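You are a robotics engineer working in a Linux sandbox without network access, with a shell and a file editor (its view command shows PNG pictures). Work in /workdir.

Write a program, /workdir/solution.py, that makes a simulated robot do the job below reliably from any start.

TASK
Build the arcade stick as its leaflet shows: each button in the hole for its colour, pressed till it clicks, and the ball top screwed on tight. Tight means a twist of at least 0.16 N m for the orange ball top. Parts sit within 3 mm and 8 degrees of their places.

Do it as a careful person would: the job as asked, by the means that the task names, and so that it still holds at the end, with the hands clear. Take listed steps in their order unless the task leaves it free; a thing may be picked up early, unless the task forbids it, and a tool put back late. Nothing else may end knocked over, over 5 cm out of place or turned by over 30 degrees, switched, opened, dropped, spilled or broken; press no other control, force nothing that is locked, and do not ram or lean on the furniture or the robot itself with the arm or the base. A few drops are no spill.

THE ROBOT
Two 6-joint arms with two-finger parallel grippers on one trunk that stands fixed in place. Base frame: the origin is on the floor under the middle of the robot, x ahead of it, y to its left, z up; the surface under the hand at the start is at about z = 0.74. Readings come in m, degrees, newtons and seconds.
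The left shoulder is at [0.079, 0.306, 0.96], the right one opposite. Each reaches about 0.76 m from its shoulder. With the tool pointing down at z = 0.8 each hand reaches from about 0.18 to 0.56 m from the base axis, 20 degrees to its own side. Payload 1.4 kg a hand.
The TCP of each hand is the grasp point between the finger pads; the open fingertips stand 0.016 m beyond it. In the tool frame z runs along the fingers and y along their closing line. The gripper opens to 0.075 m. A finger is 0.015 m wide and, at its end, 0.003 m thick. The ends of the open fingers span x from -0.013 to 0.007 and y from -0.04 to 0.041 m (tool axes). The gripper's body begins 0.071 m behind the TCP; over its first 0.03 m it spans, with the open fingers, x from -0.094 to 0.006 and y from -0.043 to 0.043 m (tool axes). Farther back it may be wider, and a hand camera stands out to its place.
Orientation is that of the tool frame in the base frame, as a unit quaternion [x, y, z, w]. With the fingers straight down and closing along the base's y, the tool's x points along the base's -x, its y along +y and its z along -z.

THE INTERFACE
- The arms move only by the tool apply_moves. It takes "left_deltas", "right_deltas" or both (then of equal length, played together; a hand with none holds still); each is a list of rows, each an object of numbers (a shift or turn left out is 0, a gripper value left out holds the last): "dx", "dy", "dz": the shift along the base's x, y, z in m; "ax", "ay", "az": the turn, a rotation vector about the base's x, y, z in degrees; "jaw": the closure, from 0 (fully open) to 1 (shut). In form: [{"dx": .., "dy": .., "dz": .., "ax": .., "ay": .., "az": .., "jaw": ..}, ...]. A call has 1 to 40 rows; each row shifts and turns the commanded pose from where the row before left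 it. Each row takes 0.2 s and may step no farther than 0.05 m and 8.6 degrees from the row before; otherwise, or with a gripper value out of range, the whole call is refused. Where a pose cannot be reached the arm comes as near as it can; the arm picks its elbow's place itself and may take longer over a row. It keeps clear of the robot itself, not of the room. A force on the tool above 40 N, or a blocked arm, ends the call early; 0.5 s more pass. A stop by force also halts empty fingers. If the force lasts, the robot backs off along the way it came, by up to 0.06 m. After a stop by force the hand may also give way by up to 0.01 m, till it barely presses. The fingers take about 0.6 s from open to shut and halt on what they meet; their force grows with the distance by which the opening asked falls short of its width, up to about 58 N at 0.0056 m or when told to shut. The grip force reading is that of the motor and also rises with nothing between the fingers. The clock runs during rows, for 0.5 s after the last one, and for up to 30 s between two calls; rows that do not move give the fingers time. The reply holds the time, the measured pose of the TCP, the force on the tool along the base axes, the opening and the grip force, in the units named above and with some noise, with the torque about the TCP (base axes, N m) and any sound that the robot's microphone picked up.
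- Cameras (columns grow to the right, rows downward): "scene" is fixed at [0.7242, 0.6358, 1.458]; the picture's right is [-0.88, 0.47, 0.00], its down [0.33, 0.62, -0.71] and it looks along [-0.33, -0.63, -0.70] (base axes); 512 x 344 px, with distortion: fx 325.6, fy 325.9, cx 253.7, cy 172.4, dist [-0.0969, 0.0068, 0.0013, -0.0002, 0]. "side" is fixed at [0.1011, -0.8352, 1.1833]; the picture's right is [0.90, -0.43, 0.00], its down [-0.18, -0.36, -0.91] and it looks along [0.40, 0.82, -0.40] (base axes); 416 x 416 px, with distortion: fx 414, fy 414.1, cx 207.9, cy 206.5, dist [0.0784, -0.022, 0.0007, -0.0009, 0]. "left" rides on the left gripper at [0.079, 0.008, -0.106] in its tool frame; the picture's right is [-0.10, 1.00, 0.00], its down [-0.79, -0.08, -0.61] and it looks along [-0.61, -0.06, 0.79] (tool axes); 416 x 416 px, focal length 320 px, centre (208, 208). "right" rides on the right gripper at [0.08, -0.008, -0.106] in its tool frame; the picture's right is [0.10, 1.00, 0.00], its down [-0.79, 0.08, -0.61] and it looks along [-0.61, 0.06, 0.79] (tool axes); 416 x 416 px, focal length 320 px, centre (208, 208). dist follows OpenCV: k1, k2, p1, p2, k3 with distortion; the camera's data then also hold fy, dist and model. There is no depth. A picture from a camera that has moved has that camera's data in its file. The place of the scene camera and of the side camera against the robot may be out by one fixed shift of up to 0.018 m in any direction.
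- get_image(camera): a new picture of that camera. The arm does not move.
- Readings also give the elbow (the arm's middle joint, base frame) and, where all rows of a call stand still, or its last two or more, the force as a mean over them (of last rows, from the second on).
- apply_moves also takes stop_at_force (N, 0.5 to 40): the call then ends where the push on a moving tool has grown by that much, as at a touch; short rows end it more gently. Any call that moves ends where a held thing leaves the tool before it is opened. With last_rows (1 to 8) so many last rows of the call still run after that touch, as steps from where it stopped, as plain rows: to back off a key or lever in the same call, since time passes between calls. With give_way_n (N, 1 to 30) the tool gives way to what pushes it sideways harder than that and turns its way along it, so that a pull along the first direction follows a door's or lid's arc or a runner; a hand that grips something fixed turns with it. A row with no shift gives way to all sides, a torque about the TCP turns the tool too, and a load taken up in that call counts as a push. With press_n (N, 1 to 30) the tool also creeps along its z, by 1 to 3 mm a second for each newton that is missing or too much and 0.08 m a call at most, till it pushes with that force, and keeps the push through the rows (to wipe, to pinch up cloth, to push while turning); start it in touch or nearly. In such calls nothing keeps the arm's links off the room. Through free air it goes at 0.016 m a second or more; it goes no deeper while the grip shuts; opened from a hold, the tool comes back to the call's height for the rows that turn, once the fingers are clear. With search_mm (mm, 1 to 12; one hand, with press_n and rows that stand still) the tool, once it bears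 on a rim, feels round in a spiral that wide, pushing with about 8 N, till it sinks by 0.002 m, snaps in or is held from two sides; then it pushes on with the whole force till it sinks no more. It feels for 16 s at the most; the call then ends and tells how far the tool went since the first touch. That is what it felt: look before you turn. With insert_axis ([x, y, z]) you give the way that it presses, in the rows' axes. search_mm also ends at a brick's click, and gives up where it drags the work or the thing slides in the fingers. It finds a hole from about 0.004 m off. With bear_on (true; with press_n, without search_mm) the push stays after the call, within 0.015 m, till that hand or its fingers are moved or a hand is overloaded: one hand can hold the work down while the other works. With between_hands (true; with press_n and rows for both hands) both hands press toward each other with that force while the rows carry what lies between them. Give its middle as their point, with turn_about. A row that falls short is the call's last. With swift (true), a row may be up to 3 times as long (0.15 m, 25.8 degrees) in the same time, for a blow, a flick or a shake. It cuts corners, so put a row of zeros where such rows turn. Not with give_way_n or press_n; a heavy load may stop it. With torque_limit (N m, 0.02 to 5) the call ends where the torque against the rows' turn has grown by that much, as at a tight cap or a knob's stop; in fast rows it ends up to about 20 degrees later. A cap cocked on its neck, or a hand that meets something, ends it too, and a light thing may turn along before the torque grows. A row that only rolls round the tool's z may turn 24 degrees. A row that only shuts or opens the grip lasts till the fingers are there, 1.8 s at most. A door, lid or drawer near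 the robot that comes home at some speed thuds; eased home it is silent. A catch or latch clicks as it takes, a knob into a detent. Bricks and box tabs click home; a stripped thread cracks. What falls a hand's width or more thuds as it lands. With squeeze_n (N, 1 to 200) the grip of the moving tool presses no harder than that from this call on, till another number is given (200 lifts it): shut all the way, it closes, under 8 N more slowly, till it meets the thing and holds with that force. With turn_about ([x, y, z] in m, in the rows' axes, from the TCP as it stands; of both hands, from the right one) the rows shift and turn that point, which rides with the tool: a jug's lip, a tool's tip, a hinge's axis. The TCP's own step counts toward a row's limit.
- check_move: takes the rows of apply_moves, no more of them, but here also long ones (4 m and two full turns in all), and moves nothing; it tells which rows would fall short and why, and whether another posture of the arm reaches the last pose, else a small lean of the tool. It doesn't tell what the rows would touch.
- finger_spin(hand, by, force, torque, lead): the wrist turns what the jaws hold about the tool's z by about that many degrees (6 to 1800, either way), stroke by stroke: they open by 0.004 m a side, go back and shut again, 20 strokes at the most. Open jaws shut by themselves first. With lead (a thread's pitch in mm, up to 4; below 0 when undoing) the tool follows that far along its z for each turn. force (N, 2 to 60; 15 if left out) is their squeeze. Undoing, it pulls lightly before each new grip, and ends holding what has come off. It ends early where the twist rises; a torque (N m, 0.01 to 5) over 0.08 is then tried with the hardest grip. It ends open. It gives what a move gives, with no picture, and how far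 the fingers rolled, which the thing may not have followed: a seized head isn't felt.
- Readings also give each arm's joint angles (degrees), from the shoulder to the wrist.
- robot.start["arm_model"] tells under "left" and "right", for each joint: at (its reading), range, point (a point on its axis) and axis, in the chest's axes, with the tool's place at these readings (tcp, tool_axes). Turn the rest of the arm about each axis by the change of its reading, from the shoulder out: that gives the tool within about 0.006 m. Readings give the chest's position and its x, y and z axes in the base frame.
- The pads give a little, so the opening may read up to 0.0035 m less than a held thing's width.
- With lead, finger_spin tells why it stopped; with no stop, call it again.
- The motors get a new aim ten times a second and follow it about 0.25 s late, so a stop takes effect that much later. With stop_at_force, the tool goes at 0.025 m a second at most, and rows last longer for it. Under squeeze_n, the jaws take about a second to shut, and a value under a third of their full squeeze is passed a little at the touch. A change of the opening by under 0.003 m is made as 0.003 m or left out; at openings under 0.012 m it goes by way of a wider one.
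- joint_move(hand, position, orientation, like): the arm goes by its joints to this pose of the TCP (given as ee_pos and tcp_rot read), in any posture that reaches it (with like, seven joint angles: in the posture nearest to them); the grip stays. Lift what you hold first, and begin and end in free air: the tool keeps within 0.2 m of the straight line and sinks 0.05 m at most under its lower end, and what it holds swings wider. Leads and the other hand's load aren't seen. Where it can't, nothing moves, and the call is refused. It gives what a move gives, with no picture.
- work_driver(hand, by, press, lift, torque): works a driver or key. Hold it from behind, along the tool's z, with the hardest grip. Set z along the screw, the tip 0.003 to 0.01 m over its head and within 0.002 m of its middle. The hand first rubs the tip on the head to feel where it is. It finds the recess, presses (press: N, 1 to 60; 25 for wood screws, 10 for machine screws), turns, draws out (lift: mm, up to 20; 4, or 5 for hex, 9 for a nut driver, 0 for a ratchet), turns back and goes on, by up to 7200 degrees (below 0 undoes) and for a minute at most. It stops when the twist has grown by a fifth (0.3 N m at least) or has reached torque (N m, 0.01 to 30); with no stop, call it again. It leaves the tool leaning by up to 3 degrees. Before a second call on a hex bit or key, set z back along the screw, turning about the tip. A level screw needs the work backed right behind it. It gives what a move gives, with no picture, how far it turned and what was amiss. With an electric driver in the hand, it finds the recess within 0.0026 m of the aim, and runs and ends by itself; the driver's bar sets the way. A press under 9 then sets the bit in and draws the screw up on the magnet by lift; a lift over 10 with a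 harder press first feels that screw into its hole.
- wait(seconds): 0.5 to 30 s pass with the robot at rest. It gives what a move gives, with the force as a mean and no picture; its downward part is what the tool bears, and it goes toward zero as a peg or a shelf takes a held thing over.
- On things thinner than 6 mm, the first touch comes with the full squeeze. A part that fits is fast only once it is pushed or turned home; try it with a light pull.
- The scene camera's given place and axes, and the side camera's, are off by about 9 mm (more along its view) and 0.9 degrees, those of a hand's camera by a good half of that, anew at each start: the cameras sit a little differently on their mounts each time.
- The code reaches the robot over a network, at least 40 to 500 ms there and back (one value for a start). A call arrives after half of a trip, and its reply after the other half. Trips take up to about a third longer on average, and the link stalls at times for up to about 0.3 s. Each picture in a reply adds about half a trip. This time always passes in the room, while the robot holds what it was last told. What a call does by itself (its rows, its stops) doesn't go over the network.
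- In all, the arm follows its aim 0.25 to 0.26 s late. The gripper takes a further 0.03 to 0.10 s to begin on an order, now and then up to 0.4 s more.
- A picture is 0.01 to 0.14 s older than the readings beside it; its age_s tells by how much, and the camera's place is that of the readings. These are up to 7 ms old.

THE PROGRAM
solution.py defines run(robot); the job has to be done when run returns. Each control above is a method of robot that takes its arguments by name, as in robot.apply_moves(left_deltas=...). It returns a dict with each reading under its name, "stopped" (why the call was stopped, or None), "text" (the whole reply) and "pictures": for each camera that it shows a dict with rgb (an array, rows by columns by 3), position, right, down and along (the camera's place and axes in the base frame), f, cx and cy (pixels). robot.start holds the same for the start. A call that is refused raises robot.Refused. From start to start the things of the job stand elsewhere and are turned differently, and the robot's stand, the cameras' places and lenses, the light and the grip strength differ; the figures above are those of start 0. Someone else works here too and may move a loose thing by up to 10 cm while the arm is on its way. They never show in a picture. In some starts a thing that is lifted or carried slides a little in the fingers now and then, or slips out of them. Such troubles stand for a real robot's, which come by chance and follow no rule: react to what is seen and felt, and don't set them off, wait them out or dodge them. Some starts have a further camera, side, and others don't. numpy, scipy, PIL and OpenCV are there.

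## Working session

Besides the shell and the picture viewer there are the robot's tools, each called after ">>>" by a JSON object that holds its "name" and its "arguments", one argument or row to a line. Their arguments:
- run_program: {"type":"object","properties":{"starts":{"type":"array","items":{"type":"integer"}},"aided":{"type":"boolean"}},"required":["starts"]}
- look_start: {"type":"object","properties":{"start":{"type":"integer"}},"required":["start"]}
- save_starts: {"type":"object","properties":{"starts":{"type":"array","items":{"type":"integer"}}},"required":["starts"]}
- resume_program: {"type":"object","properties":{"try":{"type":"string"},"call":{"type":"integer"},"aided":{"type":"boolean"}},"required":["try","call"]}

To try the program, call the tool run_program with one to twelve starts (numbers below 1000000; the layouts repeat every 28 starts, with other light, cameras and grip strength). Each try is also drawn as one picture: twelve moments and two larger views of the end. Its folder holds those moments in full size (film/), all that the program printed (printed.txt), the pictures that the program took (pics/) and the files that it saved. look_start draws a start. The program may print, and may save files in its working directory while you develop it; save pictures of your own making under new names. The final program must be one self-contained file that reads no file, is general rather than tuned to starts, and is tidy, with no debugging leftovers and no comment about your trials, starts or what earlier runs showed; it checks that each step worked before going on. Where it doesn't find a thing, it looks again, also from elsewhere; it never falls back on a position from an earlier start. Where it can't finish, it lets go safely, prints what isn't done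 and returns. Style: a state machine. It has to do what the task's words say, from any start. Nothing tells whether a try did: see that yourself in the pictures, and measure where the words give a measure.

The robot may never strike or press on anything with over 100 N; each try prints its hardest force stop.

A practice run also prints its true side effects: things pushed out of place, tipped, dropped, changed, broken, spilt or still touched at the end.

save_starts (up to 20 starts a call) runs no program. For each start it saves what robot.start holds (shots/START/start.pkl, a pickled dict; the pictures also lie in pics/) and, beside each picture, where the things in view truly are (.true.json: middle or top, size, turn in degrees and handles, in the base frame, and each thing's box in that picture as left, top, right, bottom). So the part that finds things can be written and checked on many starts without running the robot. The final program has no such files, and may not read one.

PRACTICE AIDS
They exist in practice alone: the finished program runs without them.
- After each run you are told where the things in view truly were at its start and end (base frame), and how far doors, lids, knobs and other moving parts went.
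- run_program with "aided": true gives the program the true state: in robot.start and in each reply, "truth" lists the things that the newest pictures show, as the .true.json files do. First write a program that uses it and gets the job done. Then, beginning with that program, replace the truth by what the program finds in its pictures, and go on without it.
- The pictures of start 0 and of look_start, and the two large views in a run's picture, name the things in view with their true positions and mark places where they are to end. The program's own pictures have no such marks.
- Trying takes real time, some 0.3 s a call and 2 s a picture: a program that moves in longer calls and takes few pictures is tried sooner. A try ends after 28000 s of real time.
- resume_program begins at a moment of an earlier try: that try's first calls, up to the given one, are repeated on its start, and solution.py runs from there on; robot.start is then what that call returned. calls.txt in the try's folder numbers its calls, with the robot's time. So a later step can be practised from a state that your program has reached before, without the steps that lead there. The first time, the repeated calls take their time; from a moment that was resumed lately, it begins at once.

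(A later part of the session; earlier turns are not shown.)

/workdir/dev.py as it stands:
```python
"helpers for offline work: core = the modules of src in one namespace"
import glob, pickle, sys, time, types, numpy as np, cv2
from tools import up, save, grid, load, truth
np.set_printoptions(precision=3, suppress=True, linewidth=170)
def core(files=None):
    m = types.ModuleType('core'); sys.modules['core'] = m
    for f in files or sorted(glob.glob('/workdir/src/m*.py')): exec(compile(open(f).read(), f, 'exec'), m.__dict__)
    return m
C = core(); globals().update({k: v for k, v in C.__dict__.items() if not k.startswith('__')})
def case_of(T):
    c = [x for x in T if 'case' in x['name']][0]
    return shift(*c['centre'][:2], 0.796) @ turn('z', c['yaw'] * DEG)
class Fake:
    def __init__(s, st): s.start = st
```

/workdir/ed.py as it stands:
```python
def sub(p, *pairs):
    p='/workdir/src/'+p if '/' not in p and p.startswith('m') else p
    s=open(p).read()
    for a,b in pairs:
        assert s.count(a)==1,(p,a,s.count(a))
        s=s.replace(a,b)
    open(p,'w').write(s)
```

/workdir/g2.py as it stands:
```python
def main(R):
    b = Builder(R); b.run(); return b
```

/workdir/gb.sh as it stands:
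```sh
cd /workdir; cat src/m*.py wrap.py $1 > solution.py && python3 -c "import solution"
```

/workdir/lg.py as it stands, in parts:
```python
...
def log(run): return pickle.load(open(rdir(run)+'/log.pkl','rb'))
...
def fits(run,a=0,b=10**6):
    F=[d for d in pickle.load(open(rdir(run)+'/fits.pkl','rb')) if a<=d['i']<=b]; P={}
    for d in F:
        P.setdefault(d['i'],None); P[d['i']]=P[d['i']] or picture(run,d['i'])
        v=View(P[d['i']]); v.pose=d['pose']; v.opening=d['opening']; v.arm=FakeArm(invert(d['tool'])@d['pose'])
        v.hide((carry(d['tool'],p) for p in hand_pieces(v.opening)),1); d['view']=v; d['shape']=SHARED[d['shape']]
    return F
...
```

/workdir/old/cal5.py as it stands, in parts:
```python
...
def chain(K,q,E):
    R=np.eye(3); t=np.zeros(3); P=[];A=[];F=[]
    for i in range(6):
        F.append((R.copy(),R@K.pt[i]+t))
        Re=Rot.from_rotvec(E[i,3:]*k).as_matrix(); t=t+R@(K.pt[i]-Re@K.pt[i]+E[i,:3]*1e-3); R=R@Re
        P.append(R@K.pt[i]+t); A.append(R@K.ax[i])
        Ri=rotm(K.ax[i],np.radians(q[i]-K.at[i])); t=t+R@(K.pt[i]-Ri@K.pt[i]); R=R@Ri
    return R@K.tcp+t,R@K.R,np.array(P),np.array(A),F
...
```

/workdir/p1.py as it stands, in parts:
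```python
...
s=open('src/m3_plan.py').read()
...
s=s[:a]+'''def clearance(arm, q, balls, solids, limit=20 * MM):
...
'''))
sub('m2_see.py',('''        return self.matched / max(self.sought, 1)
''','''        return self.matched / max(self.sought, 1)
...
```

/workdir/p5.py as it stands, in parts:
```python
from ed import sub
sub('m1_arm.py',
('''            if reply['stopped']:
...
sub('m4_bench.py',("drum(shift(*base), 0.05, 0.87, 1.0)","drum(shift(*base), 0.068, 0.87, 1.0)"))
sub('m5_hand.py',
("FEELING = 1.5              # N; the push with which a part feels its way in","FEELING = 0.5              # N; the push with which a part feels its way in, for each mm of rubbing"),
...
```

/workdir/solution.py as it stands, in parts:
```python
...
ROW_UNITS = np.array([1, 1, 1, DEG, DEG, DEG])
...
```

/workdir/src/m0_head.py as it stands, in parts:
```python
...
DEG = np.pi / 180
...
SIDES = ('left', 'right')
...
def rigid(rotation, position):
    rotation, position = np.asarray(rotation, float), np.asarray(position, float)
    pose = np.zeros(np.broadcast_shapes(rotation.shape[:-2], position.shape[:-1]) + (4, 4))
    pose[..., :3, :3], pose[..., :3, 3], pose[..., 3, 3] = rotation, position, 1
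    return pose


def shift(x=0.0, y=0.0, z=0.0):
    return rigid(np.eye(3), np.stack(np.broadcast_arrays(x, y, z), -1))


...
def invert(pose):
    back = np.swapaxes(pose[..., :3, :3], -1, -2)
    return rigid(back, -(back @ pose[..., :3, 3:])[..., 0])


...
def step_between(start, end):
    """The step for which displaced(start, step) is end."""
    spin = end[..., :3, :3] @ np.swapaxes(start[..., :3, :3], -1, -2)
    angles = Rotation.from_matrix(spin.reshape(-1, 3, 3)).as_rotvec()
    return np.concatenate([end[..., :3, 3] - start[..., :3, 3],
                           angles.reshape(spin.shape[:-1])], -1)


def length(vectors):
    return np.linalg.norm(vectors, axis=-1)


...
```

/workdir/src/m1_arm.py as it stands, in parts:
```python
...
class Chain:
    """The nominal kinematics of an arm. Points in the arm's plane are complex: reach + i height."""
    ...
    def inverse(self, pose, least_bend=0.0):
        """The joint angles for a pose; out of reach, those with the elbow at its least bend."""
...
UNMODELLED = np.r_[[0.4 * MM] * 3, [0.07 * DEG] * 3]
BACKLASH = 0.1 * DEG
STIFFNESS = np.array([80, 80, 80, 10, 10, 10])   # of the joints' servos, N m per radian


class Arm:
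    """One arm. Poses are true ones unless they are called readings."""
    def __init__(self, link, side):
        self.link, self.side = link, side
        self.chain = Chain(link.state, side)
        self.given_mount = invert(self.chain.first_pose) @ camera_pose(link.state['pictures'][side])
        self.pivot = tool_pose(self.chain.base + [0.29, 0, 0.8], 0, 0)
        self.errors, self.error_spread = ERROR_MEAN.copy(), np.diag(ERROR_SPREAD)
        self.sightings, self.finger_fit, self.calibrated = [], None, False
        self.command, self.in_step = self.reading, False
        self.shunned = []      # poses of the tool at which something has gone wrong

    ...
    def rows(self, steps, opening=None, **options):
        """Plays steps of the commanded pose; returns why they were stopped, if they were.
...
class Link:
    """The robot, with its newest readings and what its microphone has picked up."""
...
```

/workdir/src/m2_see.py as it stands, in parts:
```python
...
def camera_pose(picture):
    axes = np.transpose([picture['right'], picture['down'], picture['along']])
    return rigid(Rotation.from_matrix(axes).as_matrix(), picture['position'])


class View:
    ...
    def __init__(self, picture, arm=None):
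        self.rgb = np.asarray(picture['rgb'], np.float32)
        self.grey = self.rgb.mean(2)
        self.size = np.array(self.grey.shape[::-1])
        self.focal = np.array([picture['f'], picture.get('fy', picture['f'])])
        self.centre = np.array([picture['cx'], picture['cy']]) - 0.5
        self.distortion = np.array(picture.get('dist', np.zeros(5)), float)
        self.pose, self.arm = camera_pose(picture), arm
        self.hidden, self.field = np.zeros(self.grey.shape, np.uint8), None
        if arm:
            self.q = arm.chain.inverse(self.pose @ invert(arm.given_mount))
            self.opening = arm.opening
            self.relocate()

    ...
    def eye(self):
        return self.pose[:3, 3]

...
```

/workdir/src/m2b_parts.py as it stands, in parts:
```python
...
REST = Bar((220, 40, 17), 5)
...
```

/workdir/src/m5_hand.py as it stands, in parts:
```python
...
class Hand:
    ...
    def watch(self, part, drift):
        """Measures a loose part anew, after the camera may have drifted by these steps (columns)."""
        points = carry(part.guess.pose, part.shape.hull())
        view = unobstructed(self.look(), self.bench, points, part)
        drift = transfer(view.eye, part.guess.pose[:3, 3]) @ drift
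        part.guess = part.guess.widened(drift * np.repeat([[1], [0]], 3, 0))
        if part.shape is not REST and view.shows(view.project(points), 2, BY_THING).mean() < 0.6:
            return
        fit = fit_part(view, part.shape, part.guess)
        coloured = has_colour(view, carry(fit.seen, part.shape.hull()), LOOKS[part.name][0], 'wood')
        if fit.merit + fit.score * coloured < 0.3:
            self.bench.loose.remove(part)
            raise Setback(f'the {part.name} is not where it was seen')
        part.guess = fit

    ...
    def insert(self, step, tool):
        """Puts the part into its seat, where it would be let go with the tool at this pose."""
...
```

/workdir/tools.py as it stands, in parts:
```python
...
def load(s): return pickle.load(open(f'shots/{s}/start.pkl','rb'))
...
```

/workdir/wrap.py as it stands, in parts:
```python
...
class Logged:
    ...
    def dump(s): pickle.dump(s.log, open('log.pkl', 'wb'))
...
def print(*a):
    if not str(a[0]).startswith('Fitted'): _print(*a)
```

```bash
cd /workdir && cat > t50.py <<'E'
from lg import *
R=[]
for d in sorted(glob.glob('runs/034_start*')):
    run=d.split('/')[-1]; L=log(run); ch={h:Chain(L[0][2],h) for h in SIDES}
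    rd=lambda r,h: rigid(Rotation.from_quat(r[h+'_tcp_rot']).as_matrix(), r[h+'_ee_pos'])
    gm={h:invert(ch[h].first_pose)@camera_pose(L[0][2]['pictures'][h]) for h in SIDES}
    print(run,[(step_between(ch[h].first_pose,rd(L[0][2],h))/ROW_UNITS*[1e3,1e3,1e3,1,1,1]).round(1) for h in SIDES])
    for i,(n,k,r) in enumerate(L):
        if n=='get_image' and k['camera'] in SIDES and L[i-1][0]=='apply_moves':
            h=k['camera']; p=rd(L[i-1][2],h); t=camera_pose(r['pictures'][h])@invert(gm[h]); s=step_between(p,t)
            R.append((run,i,h,s[:3]*1e3,s[:3]@p[:3,:3]*1e3,s[3:]/DEG,L[i-1][2][h+'_joint angles'],len(L[i-1][1].get(h+'_deltas',[]))))
pickle.dump(R,open('/tmp/R.pkl','wb'))
M=np.array([length(r[3]) for r in R]); print(np.percentile(M,[10,50,90,99,100]))
J=np.array([r[6] for r in R])
for a in range(-120,120,20):
    k=(J[:,6]>=a)&(J[:,6]<a+20); print(a,k.sum(),np.percentile(M[k],[10,50,90]))
for r in R:
    if r[0]=='034_start20' and 100<r[1]<200: print(*r[1:])
E
python3 t50.py
```

```text
034_start12 [array([-0. ,  0.2,  0. ,  0. , -0. ,  0. ]), array([-0.1,  0.2,  0. , -0. ,  0.1,  0. ])]
034_start18 [array([-0.2,  0.2, -0.1,  0.1,  0. , -0. ]), array([-0.1,  0.2, -0.1,  0.1,  0. , -0. ])]
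034_start20 [array([ 0.2,  0. , -0.1,  0. , -0. , -0. ]), array([ 0.2,  0. , -0.1,  0. ,  0.1,  0. ])]
034_start21 [array([-0.1,  0.1, -0.4, -0. ,  0.1, -0. ]), array([ 0.1,  0.2, -0.4, -0. ,  0.1, -0.1])]
034_start22 [array([-0.1,  0. ,  0. , -0. ,  0. ,  0. ]), array([ 0.,  0.,  0.,  0.,  0., -0.])]
034_start23 [array([ 0. , -0. , -0.1, -0. ,  0. ,  0. ]), array([-0.3,  0.1,  0.1, -0. ,  0.1,  0. ])]
034_start26 [array([ 0.1,  0.1, -0.1, -0.1,  0. ,  0. ]), array([0. , 0.2, 0.1, 0. , 0. , 0. ])]
034_start32 [array([ 0.2,  0. , -0.2, -0. , -0. ,  0. ]), array([ 0. , -0.1,  0. ,  0.1, -0.1,  0. ])]
034_start33 [array([-0.2, -0.3,  0.1, -0. ,  0. ,  0. ]), array([-0.2, -0. ,  0.1,  0.1, -0. , -0. ])]
034_start41 [array([ 0. ,  0.1,  0. ,  0. ,  0. , -0. ]), array([-0.,  0.,  0., -0.,  0., -0.])]
034_start43 [array([-0.1, -0.2, -0.2, -0.1,  0. ,  0.1]), array([-0.1, -0.1, -0.1,  0. , -0. , -0. ])]
034_start9 [array([ 0.2,  0. , -0.1,  0.1,  0. ,  0. ]), array([-0.1,  0. , -0.2,  0. ,  0.1,  0. ])]
[0.308 0.668 1.433 2.247 3.369]
-120 32 [0.589 1.616 2.303]
-100 38 [0.63  1.331 2.497]
-80 51 [0.55  0.926 1.894]
-60 51 [0.46  0.861 1.877]
-40 117 [0.336 0.846 1.483]
-20 436 [0.291 0.596 1.15 ]
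0 721 [0.3   0.64  1.317]
20 59 [0.281 0.511 1.047]
40 59 [0.301 0.626 1.163]
60 44 [0.298 0.708 1.201]
80 67 [0.344 0.774 1.449]
100 29 [0.452 0.876 2.23 ]
101 right [-0.273  0.193  0.071] [ 0.298  0.154 -0.062] [-0.078 -0.006 -0.027] [-9.4, 58.9, 0.0, 52.4, 70.8, 91.1, -1.8] 33
103 right [-0.637  0.041 -0.411] [ 0.621 -0.027  0.436] [0.025 0.125 0.05 ] [-8.7, 61.5, 0.0, 55.5, 65.3, 91.4, -1.6] 14
105 right [-0.769 -1.072 -0.233] [ 0.618 -1.152  0.291] [ 0.054 -0.007 -0.12 ] [-8.7, 62.7, 0.0, 56.9, 62.9, 91.4, -1.6] 8
107 right [-0.782 -0.055  0.001] [ 0.768 -0.153  0.033] [-0.028  0.005  0.043] [-9.0, 62.8, 0.0, 57.3, 62.1, 91.0, -1.8] 2
113 right [0.104 2.203 0.315] [ 2.196  0.006 -0.376] [-0.047  0.117  0.016] [11.0, 59.0, 0.0, 48.2, 74.9, 91.1, 103.3] 6
121 right [-0.009  2.306  0.379] [ 2.298 -0.117 -0.41 ] [-0.111  0.067  0.054] [11.1, 59.4, 0.0, 47.6, 75.0, 90.5, 103.4] 3
129 right [-0.14   2.08   0.009] [ 2.072 -0.223 -0.044] [-0.027  0.166  0.005] [11.2, 59.6, 0.0, 47.6, 75.2, 90.7, 103.5] 4
140 right [2.608 1.026 0.402] [ 0.915 -2.632 -0.502] [ 0.196  0.139 -0.043] [20.6, 58.8, 0.0, 48.9, 74.4, 91.1, -109.8] 5
148 right [2.37  0.847 0.262] [ 0.894 -2.345 -0.321] [ 0.153  0.122 -0.007] [20.8, 59.0, 0.0, 48.4, 74.0, 92.0, -109.5] 4
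156 right [2.789 0.918 0.316] [ 1.113 -2.707 -0.4  ] [0.124 0.099 0.064] [20.7, 59.1, 0.0, 48.1, 74.5, 92.0, -109.6] 3
165 right [ 1.128 -0.753 -0.057] [-0.014 -1.356  0.078] [0.001 0.049 0.058] [56.0, 58.7, 0.0, 52.5, 70.6, 90.9, 0.2] 28
171 right [ 0.209 -1.039 -0.632] [ 0.498 -0.977  0.565] [-0.004 -0.026  0.031] [29.0, 22.1, 0.0, 88.0, 58.6, 90.5, -3.5] 22
173 right [ 1.012 -0.666  0.306] [-0.008 -1.217 -0.283] [ 0.107 -0.011  0.057] [56.1, 39.7, 0.0, 86.5, 41.2, 90.7, -3.4] 13
175 right [ 1.427 -1.047  0.023] [ 0.187 -1.76  -0.018] [ 0.096  0.006 -0.082] [56.3, 43.1, 0.0, 87.4, 35.8, 90.8, -3.7] 13
177 right [ 1.025 -0.768 -0.125] [ 0.172 -1.268  0.13 ] [ 0.055 -0.042 -0.084] [56.4, 45.5, 0.0, 88.2, 33.0, 91.2, -3.2] 9
183 right [-0.292 -0.449 -0.13 ] [ 0.428 -0.345  0.047] [ 0.061 -0.041  0.064] [15.8, 55.4, 0.0, 53.9, 57.7, 91.6, -1.0] 7
189 right [-0.138 -0.52  -0.256] [ 0.331 -0.453  0.202] [-0.022 -0.009 -0.084] [15.6, 56.1, 0.0, 48.1, 63.5, 91.4, -1.2] 6
195 right [-0.191 -0.468 -0.346] [ 0.427 -0.41   0.157] [ 0.017 -0.086 -0.102] [25.6, 59.8, 0.0, 54.9, 33.2, 100.9, 11.7] 9
197 right [-0.571 -0.303 -0.956] [ 1.046 -0.153  0.464] [ 0.094 -0.047  0.022] [25.5, 65.1, 0.0, 51.6, 31.2, 100.9, 11.6] 13
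199 right [-0.32  -0.495 -1.126] [ 0.967 -0.376  0.733] [-0.041 -0.032  0.005] [25.4, 68.2, 0.0, 50.0, 29.5, 101.1, 11.6] 8
```

```bash
cd /workdir && cat > t51.py <<'E'
from lg import *
for d in sorted(glob.glob('runs/034_start*')):
  run=d.split('/')[-1]; L=log(run)
  rd=lambda r,h: rigid(Rotation.from_quat(r[h+'_tcp_rot']).as_matrix(), r[h+'_ee_pos'])
  for h in SIDES:
    P,Cc=[],[]
    for i,(n,k,r) in enumerate(L):
        if n=='get_image' and k['camera']==h and L[i-1][0]=='apply_moves':
            P.append(rd(L[i-1][2],h)); Cc.append(camera_pose(r['pictures'][h]))
    P,Cc=np.array(P),np.array(Cc); y=(Cc[:,:3,3]-P[:,:3,3]).ravel()*1e3
    A=P[:,:3,:3].reshape(-1,3); x0=np.linalg.lstsq(A,y,None)[0]
    B=np.c_[A,np.tile(np.eye(3),(len(P),1))]; x=np.linalg.lstsq(B,y,None)[0]
    rel=invert(P)@Cc; ang=step_between(rel[0],rel)[:,3:]/DEG
    print(run,h,len(P),'rms',(y-A@x0).reshape(-1,3).std(0).round(2),'->',(y-B@x).reshape(-1,3).std(0).round(2),x.round(1),ang.std(0).round(2))
E
python3 t51.py
```

```text
034_start12 left 83 rms [0.26 0.41 0.31] -> [0.21 0.37 0.29] [  79.4    7.9 -106.5    0.3   -0.2   -0.8] [0.07 0.06 0.07]
034_start12 right 48 rms [0.37 0.5  0.23] -> [0.19 0.24 0.18] [  79.5   -7.8 -106.4   -1.    -0.2   -0.8] [0.07 0.06 0.06]
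034_start18 left 87 rms [0.33 0.34 0.2 ] -> [0.19 0.24 0.2 ] [  79.5    7.8 -106.3   -0.4    0.3   -0.8] [0.07 0.06 0.06]
034_start18 right 47 rms [0.52 0.55 0.35] -> [0.18 0.18 0.21] [  79.5   -7.8 -106.4    1.4   -0.1   -1. ] [0.08 0.06 0.05]
034_start20 left 63 rms [0.35 0.41 0.27] -> [0.27 0.33 0.26] [  79.5    7.8 -106.1   -0.5    0.1   -0.7] [0.08 0.06 0.06]
034_start20 right 85 rms [0.51 0.56 0.36] -> [0.25 0.23 0.25] [  79.5   -7.8 -106.5    1.1    0.9   -1.2] [0.08 0.07 0.06]
034_start21 left 125 rms [0.32 0.39 0.23] -> [0.28 0.36 0.23] [  79.5    7.8 -106.3    0.2   -0.2   -0.5] [0.06 0.06 0.07]
034_start21 right 21 rms [0.35 0.4  0.26] -> [0.2 0.3 0.2] [  79.5   -7.9 -106.1   -0.9    0.4   -0.4] [0.05 0.08 0.06]
034_start22 left 69 rms [0.32 0.39 0.3 ] -> [0.25 0.36 0.28] [  79.6    7.7 -106.4   -0.3   -0.1   -0.7] [0.06 0.07 0.06]
034_start22 right 84 rms [0.52 0.52 0.31] -> [0.27 0.34 0.28] [  79.5   -7.8 -106.5    0.8    0.9   -1. ] [0.05 0.07 0.07]
034_start23 left 73 rms [0.27 0.36 0.53] -> [0.24 0.31 0.53] [  79.5    7.8 -106.4    0.2    0.2   -0.6] [0.09 0.08 0.06]
034_start23 right 70 rms [0.42 0.41 0.24] -> [0.2  0.29 0.2 ] [  79.5   -7.7 -106.5   -0.2   -0.8   -0.7] [0.04 0.06 0.05]
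034_start26 left 61 rms [0.24 0.32 0.25] -> [0.21 0.3  0.24] [  79.5    7.8 -106.2    0.2   -0.2   -0.5] [0.06 0.06 0.06]
034_start26 right 88 rms [0.33 0.43 0.27] -> [0.23 0.24 0.19] [  79.6   -7.8 -106.1   -0.9    0.1   -0.5] [0.06 0.05 0.06]
034_start32 left 68 rms [0.44 0.37 0.34] -> [0.4  0.33 0.34] [  79.5    7.8 -106.4    0.3   -0.1   -0.6] [0.08 0.07 0.08]
034_start32 right 67 rms [0.44 0.52 0.4 ] -> [0.29 0.35 0.34] [  79.4   -7.8 -106.2   -1.    -0.3   -0.5] [0.07 0.05 0.07]
034_start33 left 49 rms [0.38 0.42 0.25] -> [0.35 0.37 0.24] [  79.6    7.8 -106.2   -0.4   -0.2   -0.6] [0.08 0.09 0.07]
034_start33 right 87 rms [0.51 0.38 0.26] -> [0.23 0.26 0.22] [  79.4   -7.7 -106.3    0.4    1.    -0.9] [0.07 0.08 0.05]
034_start41 left 64 rms [0.33 0.41 0.26] -> [0.28 0.38 0.26] [  79.5    7.8 -106.2    0.1   -0.3   -0.5] [0.08 0.07 0.07]
034_start41 right 84 rms [0.41 0.6  0.33] -> [0.24 0.39 0.3 ] [  79.5   -7.8 -106.2   -1.     0.4   -0.7] [0.06 0.09 0.08]
034_start43 left 114 rms [0.27 0.27 0.2 ] -> [0.21 0.26 0.19] [  79.6    7.8 -106.4   -0.     0.3   -0.5] [0.06 0.07 0.05]
034_start43 right 21 rms [0.35 0.32 0.21] -> [0.19 0.2  0.18] [  79.4   -7.8 -106.1    0.6   -0.5   -0.5] [0.06 0.08 0.05]
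034_start9 left 65 rms [0.32 0.4  0.28] -> [0.24 0.35 0.27] [  79.5    7.7 -106.5    0.2    0.2   -0.8] [0.06 0.07 0.06]
034_start9 right 81 rms [0.58 0.4  0.3 ] -> [0.32 0.31 0.3 ] [  79.5   -7.8 -106.4    0.    -0.9   -0.8] [0.07 0.07 0.06]
```

```bash
cd /workdir && python3 - <<'E'
from lg import *
M={h:[] for h in SIDES}
for s in [12,18,20,21,22,23,26,32,33,9]:
    st=log('034_start%d'%s)[0][2]
    for h in SIDES:
        c=Chain(st,h); gm=invert(c.first_pose)@camera_pose(st['pictures'][h])
        print(s,h,'hand',(c.hand*1e3).round(1),'mount',(gm[:3,3]*1e3).round(1),'sum',((c.hand+gm[:3,3])*1e3).round(1))
for s in range(40):
    st=load(s)
    for h in SIDES:
        c=Chain(st,h); gm=invert(c.first_pose)@camera_pose(st['pictures'][h]); M[h].append(np.r_[c.hand,gm[:3,3],c.hand+gm[:3,3]]*1e3)
for h in SIDES: print(h,np.mean(M[h],0),np.std(M[h],0),abs(np.array(M[h])-np.mean(M[h],0)).max(0))
print(st['arm_model']['left'])
E
```

```text
12 left hand [ 43.9   0.  166.2] mount [  79.     8.  -105.6] sum [123.    8.   60.6]
12 right hand [ 44.   -0.1 166.3] mount [  80.3   -7.9 -105.6] sum [124.3  -8.   60.7]
18 left hand [ 44.   -0.  166.3] mount [  79.8    8.3 -105.5] sum [123.8   8.2  60.8]
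18 right hand [ 44.    0.  166.3] mount [  78.3   -7.7 -105.3] sum [122.2  -7.7  61. ]
20 left hand [ 44.    0.  166.3] mount [  79.9    7.7 -105.6] sum [123.9   7.7  60.7]
20 right hand [ 44.   -0.  166.4] mount [  78.2   -6.7 -105.3] sum [122.2  -6.7  61.1]
21 left hand [ 44.1  -0.  166.4] mount [  79.1    7.6 -105.4] sum [123.2   7.6  61. ]
21 right hand [ 43.9   0.  166.3] mount [  80.3   -7.4 -105.4] sum [124.2  -7.4  60.9]
22 left hand [ 44.   -0.  166.4] mount [  80.1    7.8 -105.8] sum [124.1   7.7  60.6]
22 right hand [ 44.    0.  166.3] mount [  78.8   -6.9 -105.5] sum [122.8  -6.9  60.8]
23 left hand [ 43.9  -0.  166.4] mount [  79.2    7.9 -105.9] sum [123.1   7.9  60.5]
23 right hand [ 43.9  -0.  166.3] mount [  79.7   -8.7 -105.7] sum [123.6  -8.7  60.7]
26 left hand [ 44.    0.  166.3] mount [  79.4    7.6 -105.8] sum [123.4   7.6  60.5]
26 right hand [ 44.   -0.1 166.2] mount [  80.5   -7.6 -105.8] sum [124.5  -7.7  60.5]
32 left hand [ 43.9   0.  166.2] mount [  79.1    7.8 -105.5] sum [123.    7.8  60.7]
32 right hand [ 44.    0.  166.3] mount [  80.6   -8.4 -105.6] sum [124.6  -8.3  60.7]
33 left hand [ 44.    0.  166.4] mount [  80.     7.4 -105.8] sum [124.    7.5  60.5]
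33 right hand [ 44.1   0.  166.3] mount [  79.    -6.7 -105.7] sum [123.   -6.7  60.6]
9 left hand [ 44.   -0.  166.3] mount [  79.3    8.  -105.5] sum [123.4   7.9  60.8]
9 right hand [ 44.    0.  166.3] mount [  79.4   -8.7 -105.4] sum [123.4  -8.7  60.9]
left [  43.993    0.007  166.305   79.411    7.768 -105.61   123.404    7.775   60.695] [0.041 0.042 0.04  0.351 0.288 0.312 0.355 0.276 0.309] [0.117 0.112 0.105 0.799 0.526 1.497 0.834 0.524 1.487]
right [  43.997    0.008  166.306   79.522   -7.939 -105.467  123.518   -7.93    60.84 ] [0.044 0.047 0.04  0.881 0.711 0.444 0.887 0.712 0.445] [0.104 0.101 0.095 1.372 1.401 2.49  1.408 1.502 2.483]
{'at': [-16.9, 6.29, 0.0, 98.24, 75.35, 90.59, -16.83], 'range': [[-148.0, 173.0], [-88.0, 118.0], [0.0, 0.0], [2.0, 175.0], [-88.0, 88.0], [2.0, 178.0], [-118.0, 118.0]], 'point': [[0.06, 0.3, -0.0409], [0.0791, 0.3058, 0.0], [0.0791, 0.3058, 0.0], [0.1068, 0.3142, 0.2624], [0.3481, 0.3875, 0.259], [0.3861, 0.3991, 0.1851], [0.3482, 0.3879, 0.1497]], 'axis': [[0.0, 0.0, -1.0], [-0.2907, 0.9568, 0.0], [0.0, 0.0, 0.0], [-0.2907, 0.9568, 0.0], [-0.2907, 0.9568, 0.0], [0.9568, 0.2907, 0.0021], [0.001, -0.0104, 0.9999]], 'slides': [False, False, False, False, False, False, False], 'tcp': [0.3041, 0.3893, 0.0188], 'tool_axes': [[-1.0, -0.0013, 0.001], [-0.0013, 0.9999, 0.0104], [-0.001, 0.0104, -0.9999]]}
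```

```bash
cd /workdir && cat > /tmp/p.py <<'E'
import sys; sys.path.insert(0,'/workdir')
from ed import sub
sub('m1_arm.py',
('''        self.given_mount = invert(self.chain.first_pose) @ camera_pose(link.state['pictures'][side])
''','''        camera = camera_pose(link.state['pictures'][side])
        self.given_mount = rigid((invert(self.chain.first_pose) @ camera)[:3, :3], CAMERA_PLACES[side])
        # The pictures give the camera's place with a small, fixed offset against the readings.
        self.picture_offset = (camera - self.chain.first_pose @ self.given_mount)[:3, 3]
'''),
('''BACKLASH = 0.1 * DEG
''','''BACKLASH = 0.1 * DEG
CAMERA_PLACES = {'left': (0.0795, 0.0078, -0.1063), 'right': (0.0795, -0.0078, -0.1063)}
'''))
sub('m2_see.py',
('''arm.chain.inverse(self.pose @ invert(arm.given_mount))''','''arm.chain.inverse(shift(*-arm.picture_offset) @ self.pose @ invert(arm.given_mount))'''))
E
python3 /tmp/p.py; python3 - <<'E'
from lg import *
R=[]
for d in sorted(glob.glob('runs/034_start*')):
    run=d.split('/')[-1]; L=log(run); link=Link(Fake(L[0][2])); A={h:Arm(link,h) for h in SIDES}
    for i,(n,k,r) in enumerate(L):
        if i: link.state.update(r)
        if n=='get_image' and k['camera'] in SIDES and L[i-1][0]=='apply_moves':
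            a=A[k['camera']]; t=shift(*-a.picture_offset)@camera_pose(r['pictures'][a.side])@invert(a.given_mount); R.append(step_between(a.reading,t)[:3]*1e3)
R=np.array(R); print(R.mean(0),R.std(0),np.percentile(length(R),[10,50,90,99,100]))
S={}
for d in sorted(glob.glob('runs/03[34]_start*')):
    for x in pickle.load(open(d+'/fits.pkl','rb')):
        if x['state']=='pick': S.setdefault(x['shape'],[]).append((round(x['score'],2),round(x['surprise'],1),d[5:],x['i']))
for k,v in S.items(): print(k,len(v),np.percentile([x[0] for x in v],[5,25,50]),sorted(v)[:9])
E
```

```text
[-0.056 -0.04   0.036] [0.316 0.364 0.342] [0.217 0.437 0.887 1.657 3.127]
15 155 [0.427 0.55  0.63 ] [(0.04, np.float64(0.8), '034_start33', 126), (0.09, np.float64(3.3), '033_start24', 155), (0.25, np.float64(3.1), '033_start27', 101), (0.36, np.float64(1.4), '034_start12', 107), (0.38, np.float64(0.9), '033_start14', 126), (0.41, np.float64(1.5), '034_start12', 103), (0.42, np.float64(0.7), '033_start11', 128), (0.42, np.float64(1.0), '033_start8', 105), (0.43, np.float64(0.6), '033_start11', 126)]
14 616 [0.41 0.55 0.64] [(0.25, np.float64(0.8), '033_start19', 253), (0.3, np.float64(0.8), '033_start27', 208), (0.3, np.float64(2.0), '033_start27', 323), (0.33, np.float64(1.5), '033_start19', 251), (0.34, np.float64(1.3), '033_start16', 198), (0.34, np.float64(1.6), '033_start24', 252), (0.34, np.float64(1.7), '033_start9', 203), (0.35, np.float64(0.1), '033_start27', 164), (0.35, np.float64(1.3), '034_start41', 325)]
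16 103 [0.373 0.64  0.72 ] [(0.27, np.float64(1.3), '034_start26', 338), (0.33, np.float64(0.6), '033_start16', 386), (0.33, np.float64(0.7), '033_start7', 367), (0.36, np.float64(0.4), '033_start7', 371), (0.37, np.float64(0.2), '034_start26', 336), (0.37, np.float64(1.1), '033_start7', 369), (0.4, np.float64(2.3), '033_start14', 339), (0.42, np.float64(0.2), '033_start16', 388), (0.44, np.float64(0.6), '033_start16', 384)]
17 89 [0.598 0.77  0.85 ] [(0.1, np.float64(1.1), '034_start23', 387), (0.26, np.float64(5.7), '034_start23', 383), (0.5, np.float64(1.2), '033_start27', 384), (0.59, np.float64(0.5), '033_start11', 369), (0.59, np.float64(1.5), '033_start27', 378), (0.61, np.float64(1.5), '033_start27', 382), (0.63, np.float64(1.3), '033_start27', 380), (0.67, np.float64(1.4), '033_start19', 375), (0.67, np.float64(1.9), '033_start19', 377)]
18 98 [0.61 0.69 0.79] [(0.53, np.float64(1.0), '034_start9', 433), (0.54, np.float64(2.4), '033_start27', 412), (0.58, np.float64(0.8), '034_start9', 435), (0.6, np.float64(2.0), '034_start9', 429), (0.61, np.float64(1.0), '033_start11', 430), (0.61, np.float64(1.8), '033_start24', 474), (0.62, np.float64(1.2), '034_start41', 430), (0.63, np.float64(0.9), '034_start22', 449), (0.63, np.float64(1.7), '033_start24', 476)]
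19 95 [0.471 0.605 0.68 ] [(0.24, np.float64(0.9), '034_start26', 516), (0.25, np.float64(0.6), '034_start26', 518), (0.31, np.float64(1.6), '034_start26', 514), (0.33, np.float64(2.8), '034_start26', 512), (0.45, np.float64(0.4), '034_start41', 565), (0.48, np.float64(0.5), '033_start27', 520), (0.5, np.float64(0.4), '034_start43', 509), (0.52, np.float64(1.1), '034_start41', 567), (0.53, np.float64(1.0), '033_start19', 498)]
```

```bash
cd /workdir && cat > /tmp/p.py <<'E'
import sys; sys.path.insert(0,'/workdir')
from ed import sub
sub('m5_hand.py',
('''        if fit.merit + fit.score * coloured < 0.3:
''','''        if fit.merit < (0.38 if part.shape is REST else 0.15 if coloured else 0.27):
'''))
E
python3 /tmp/p.py; sh gb.sh g2.py
```

```text
(no output)
```

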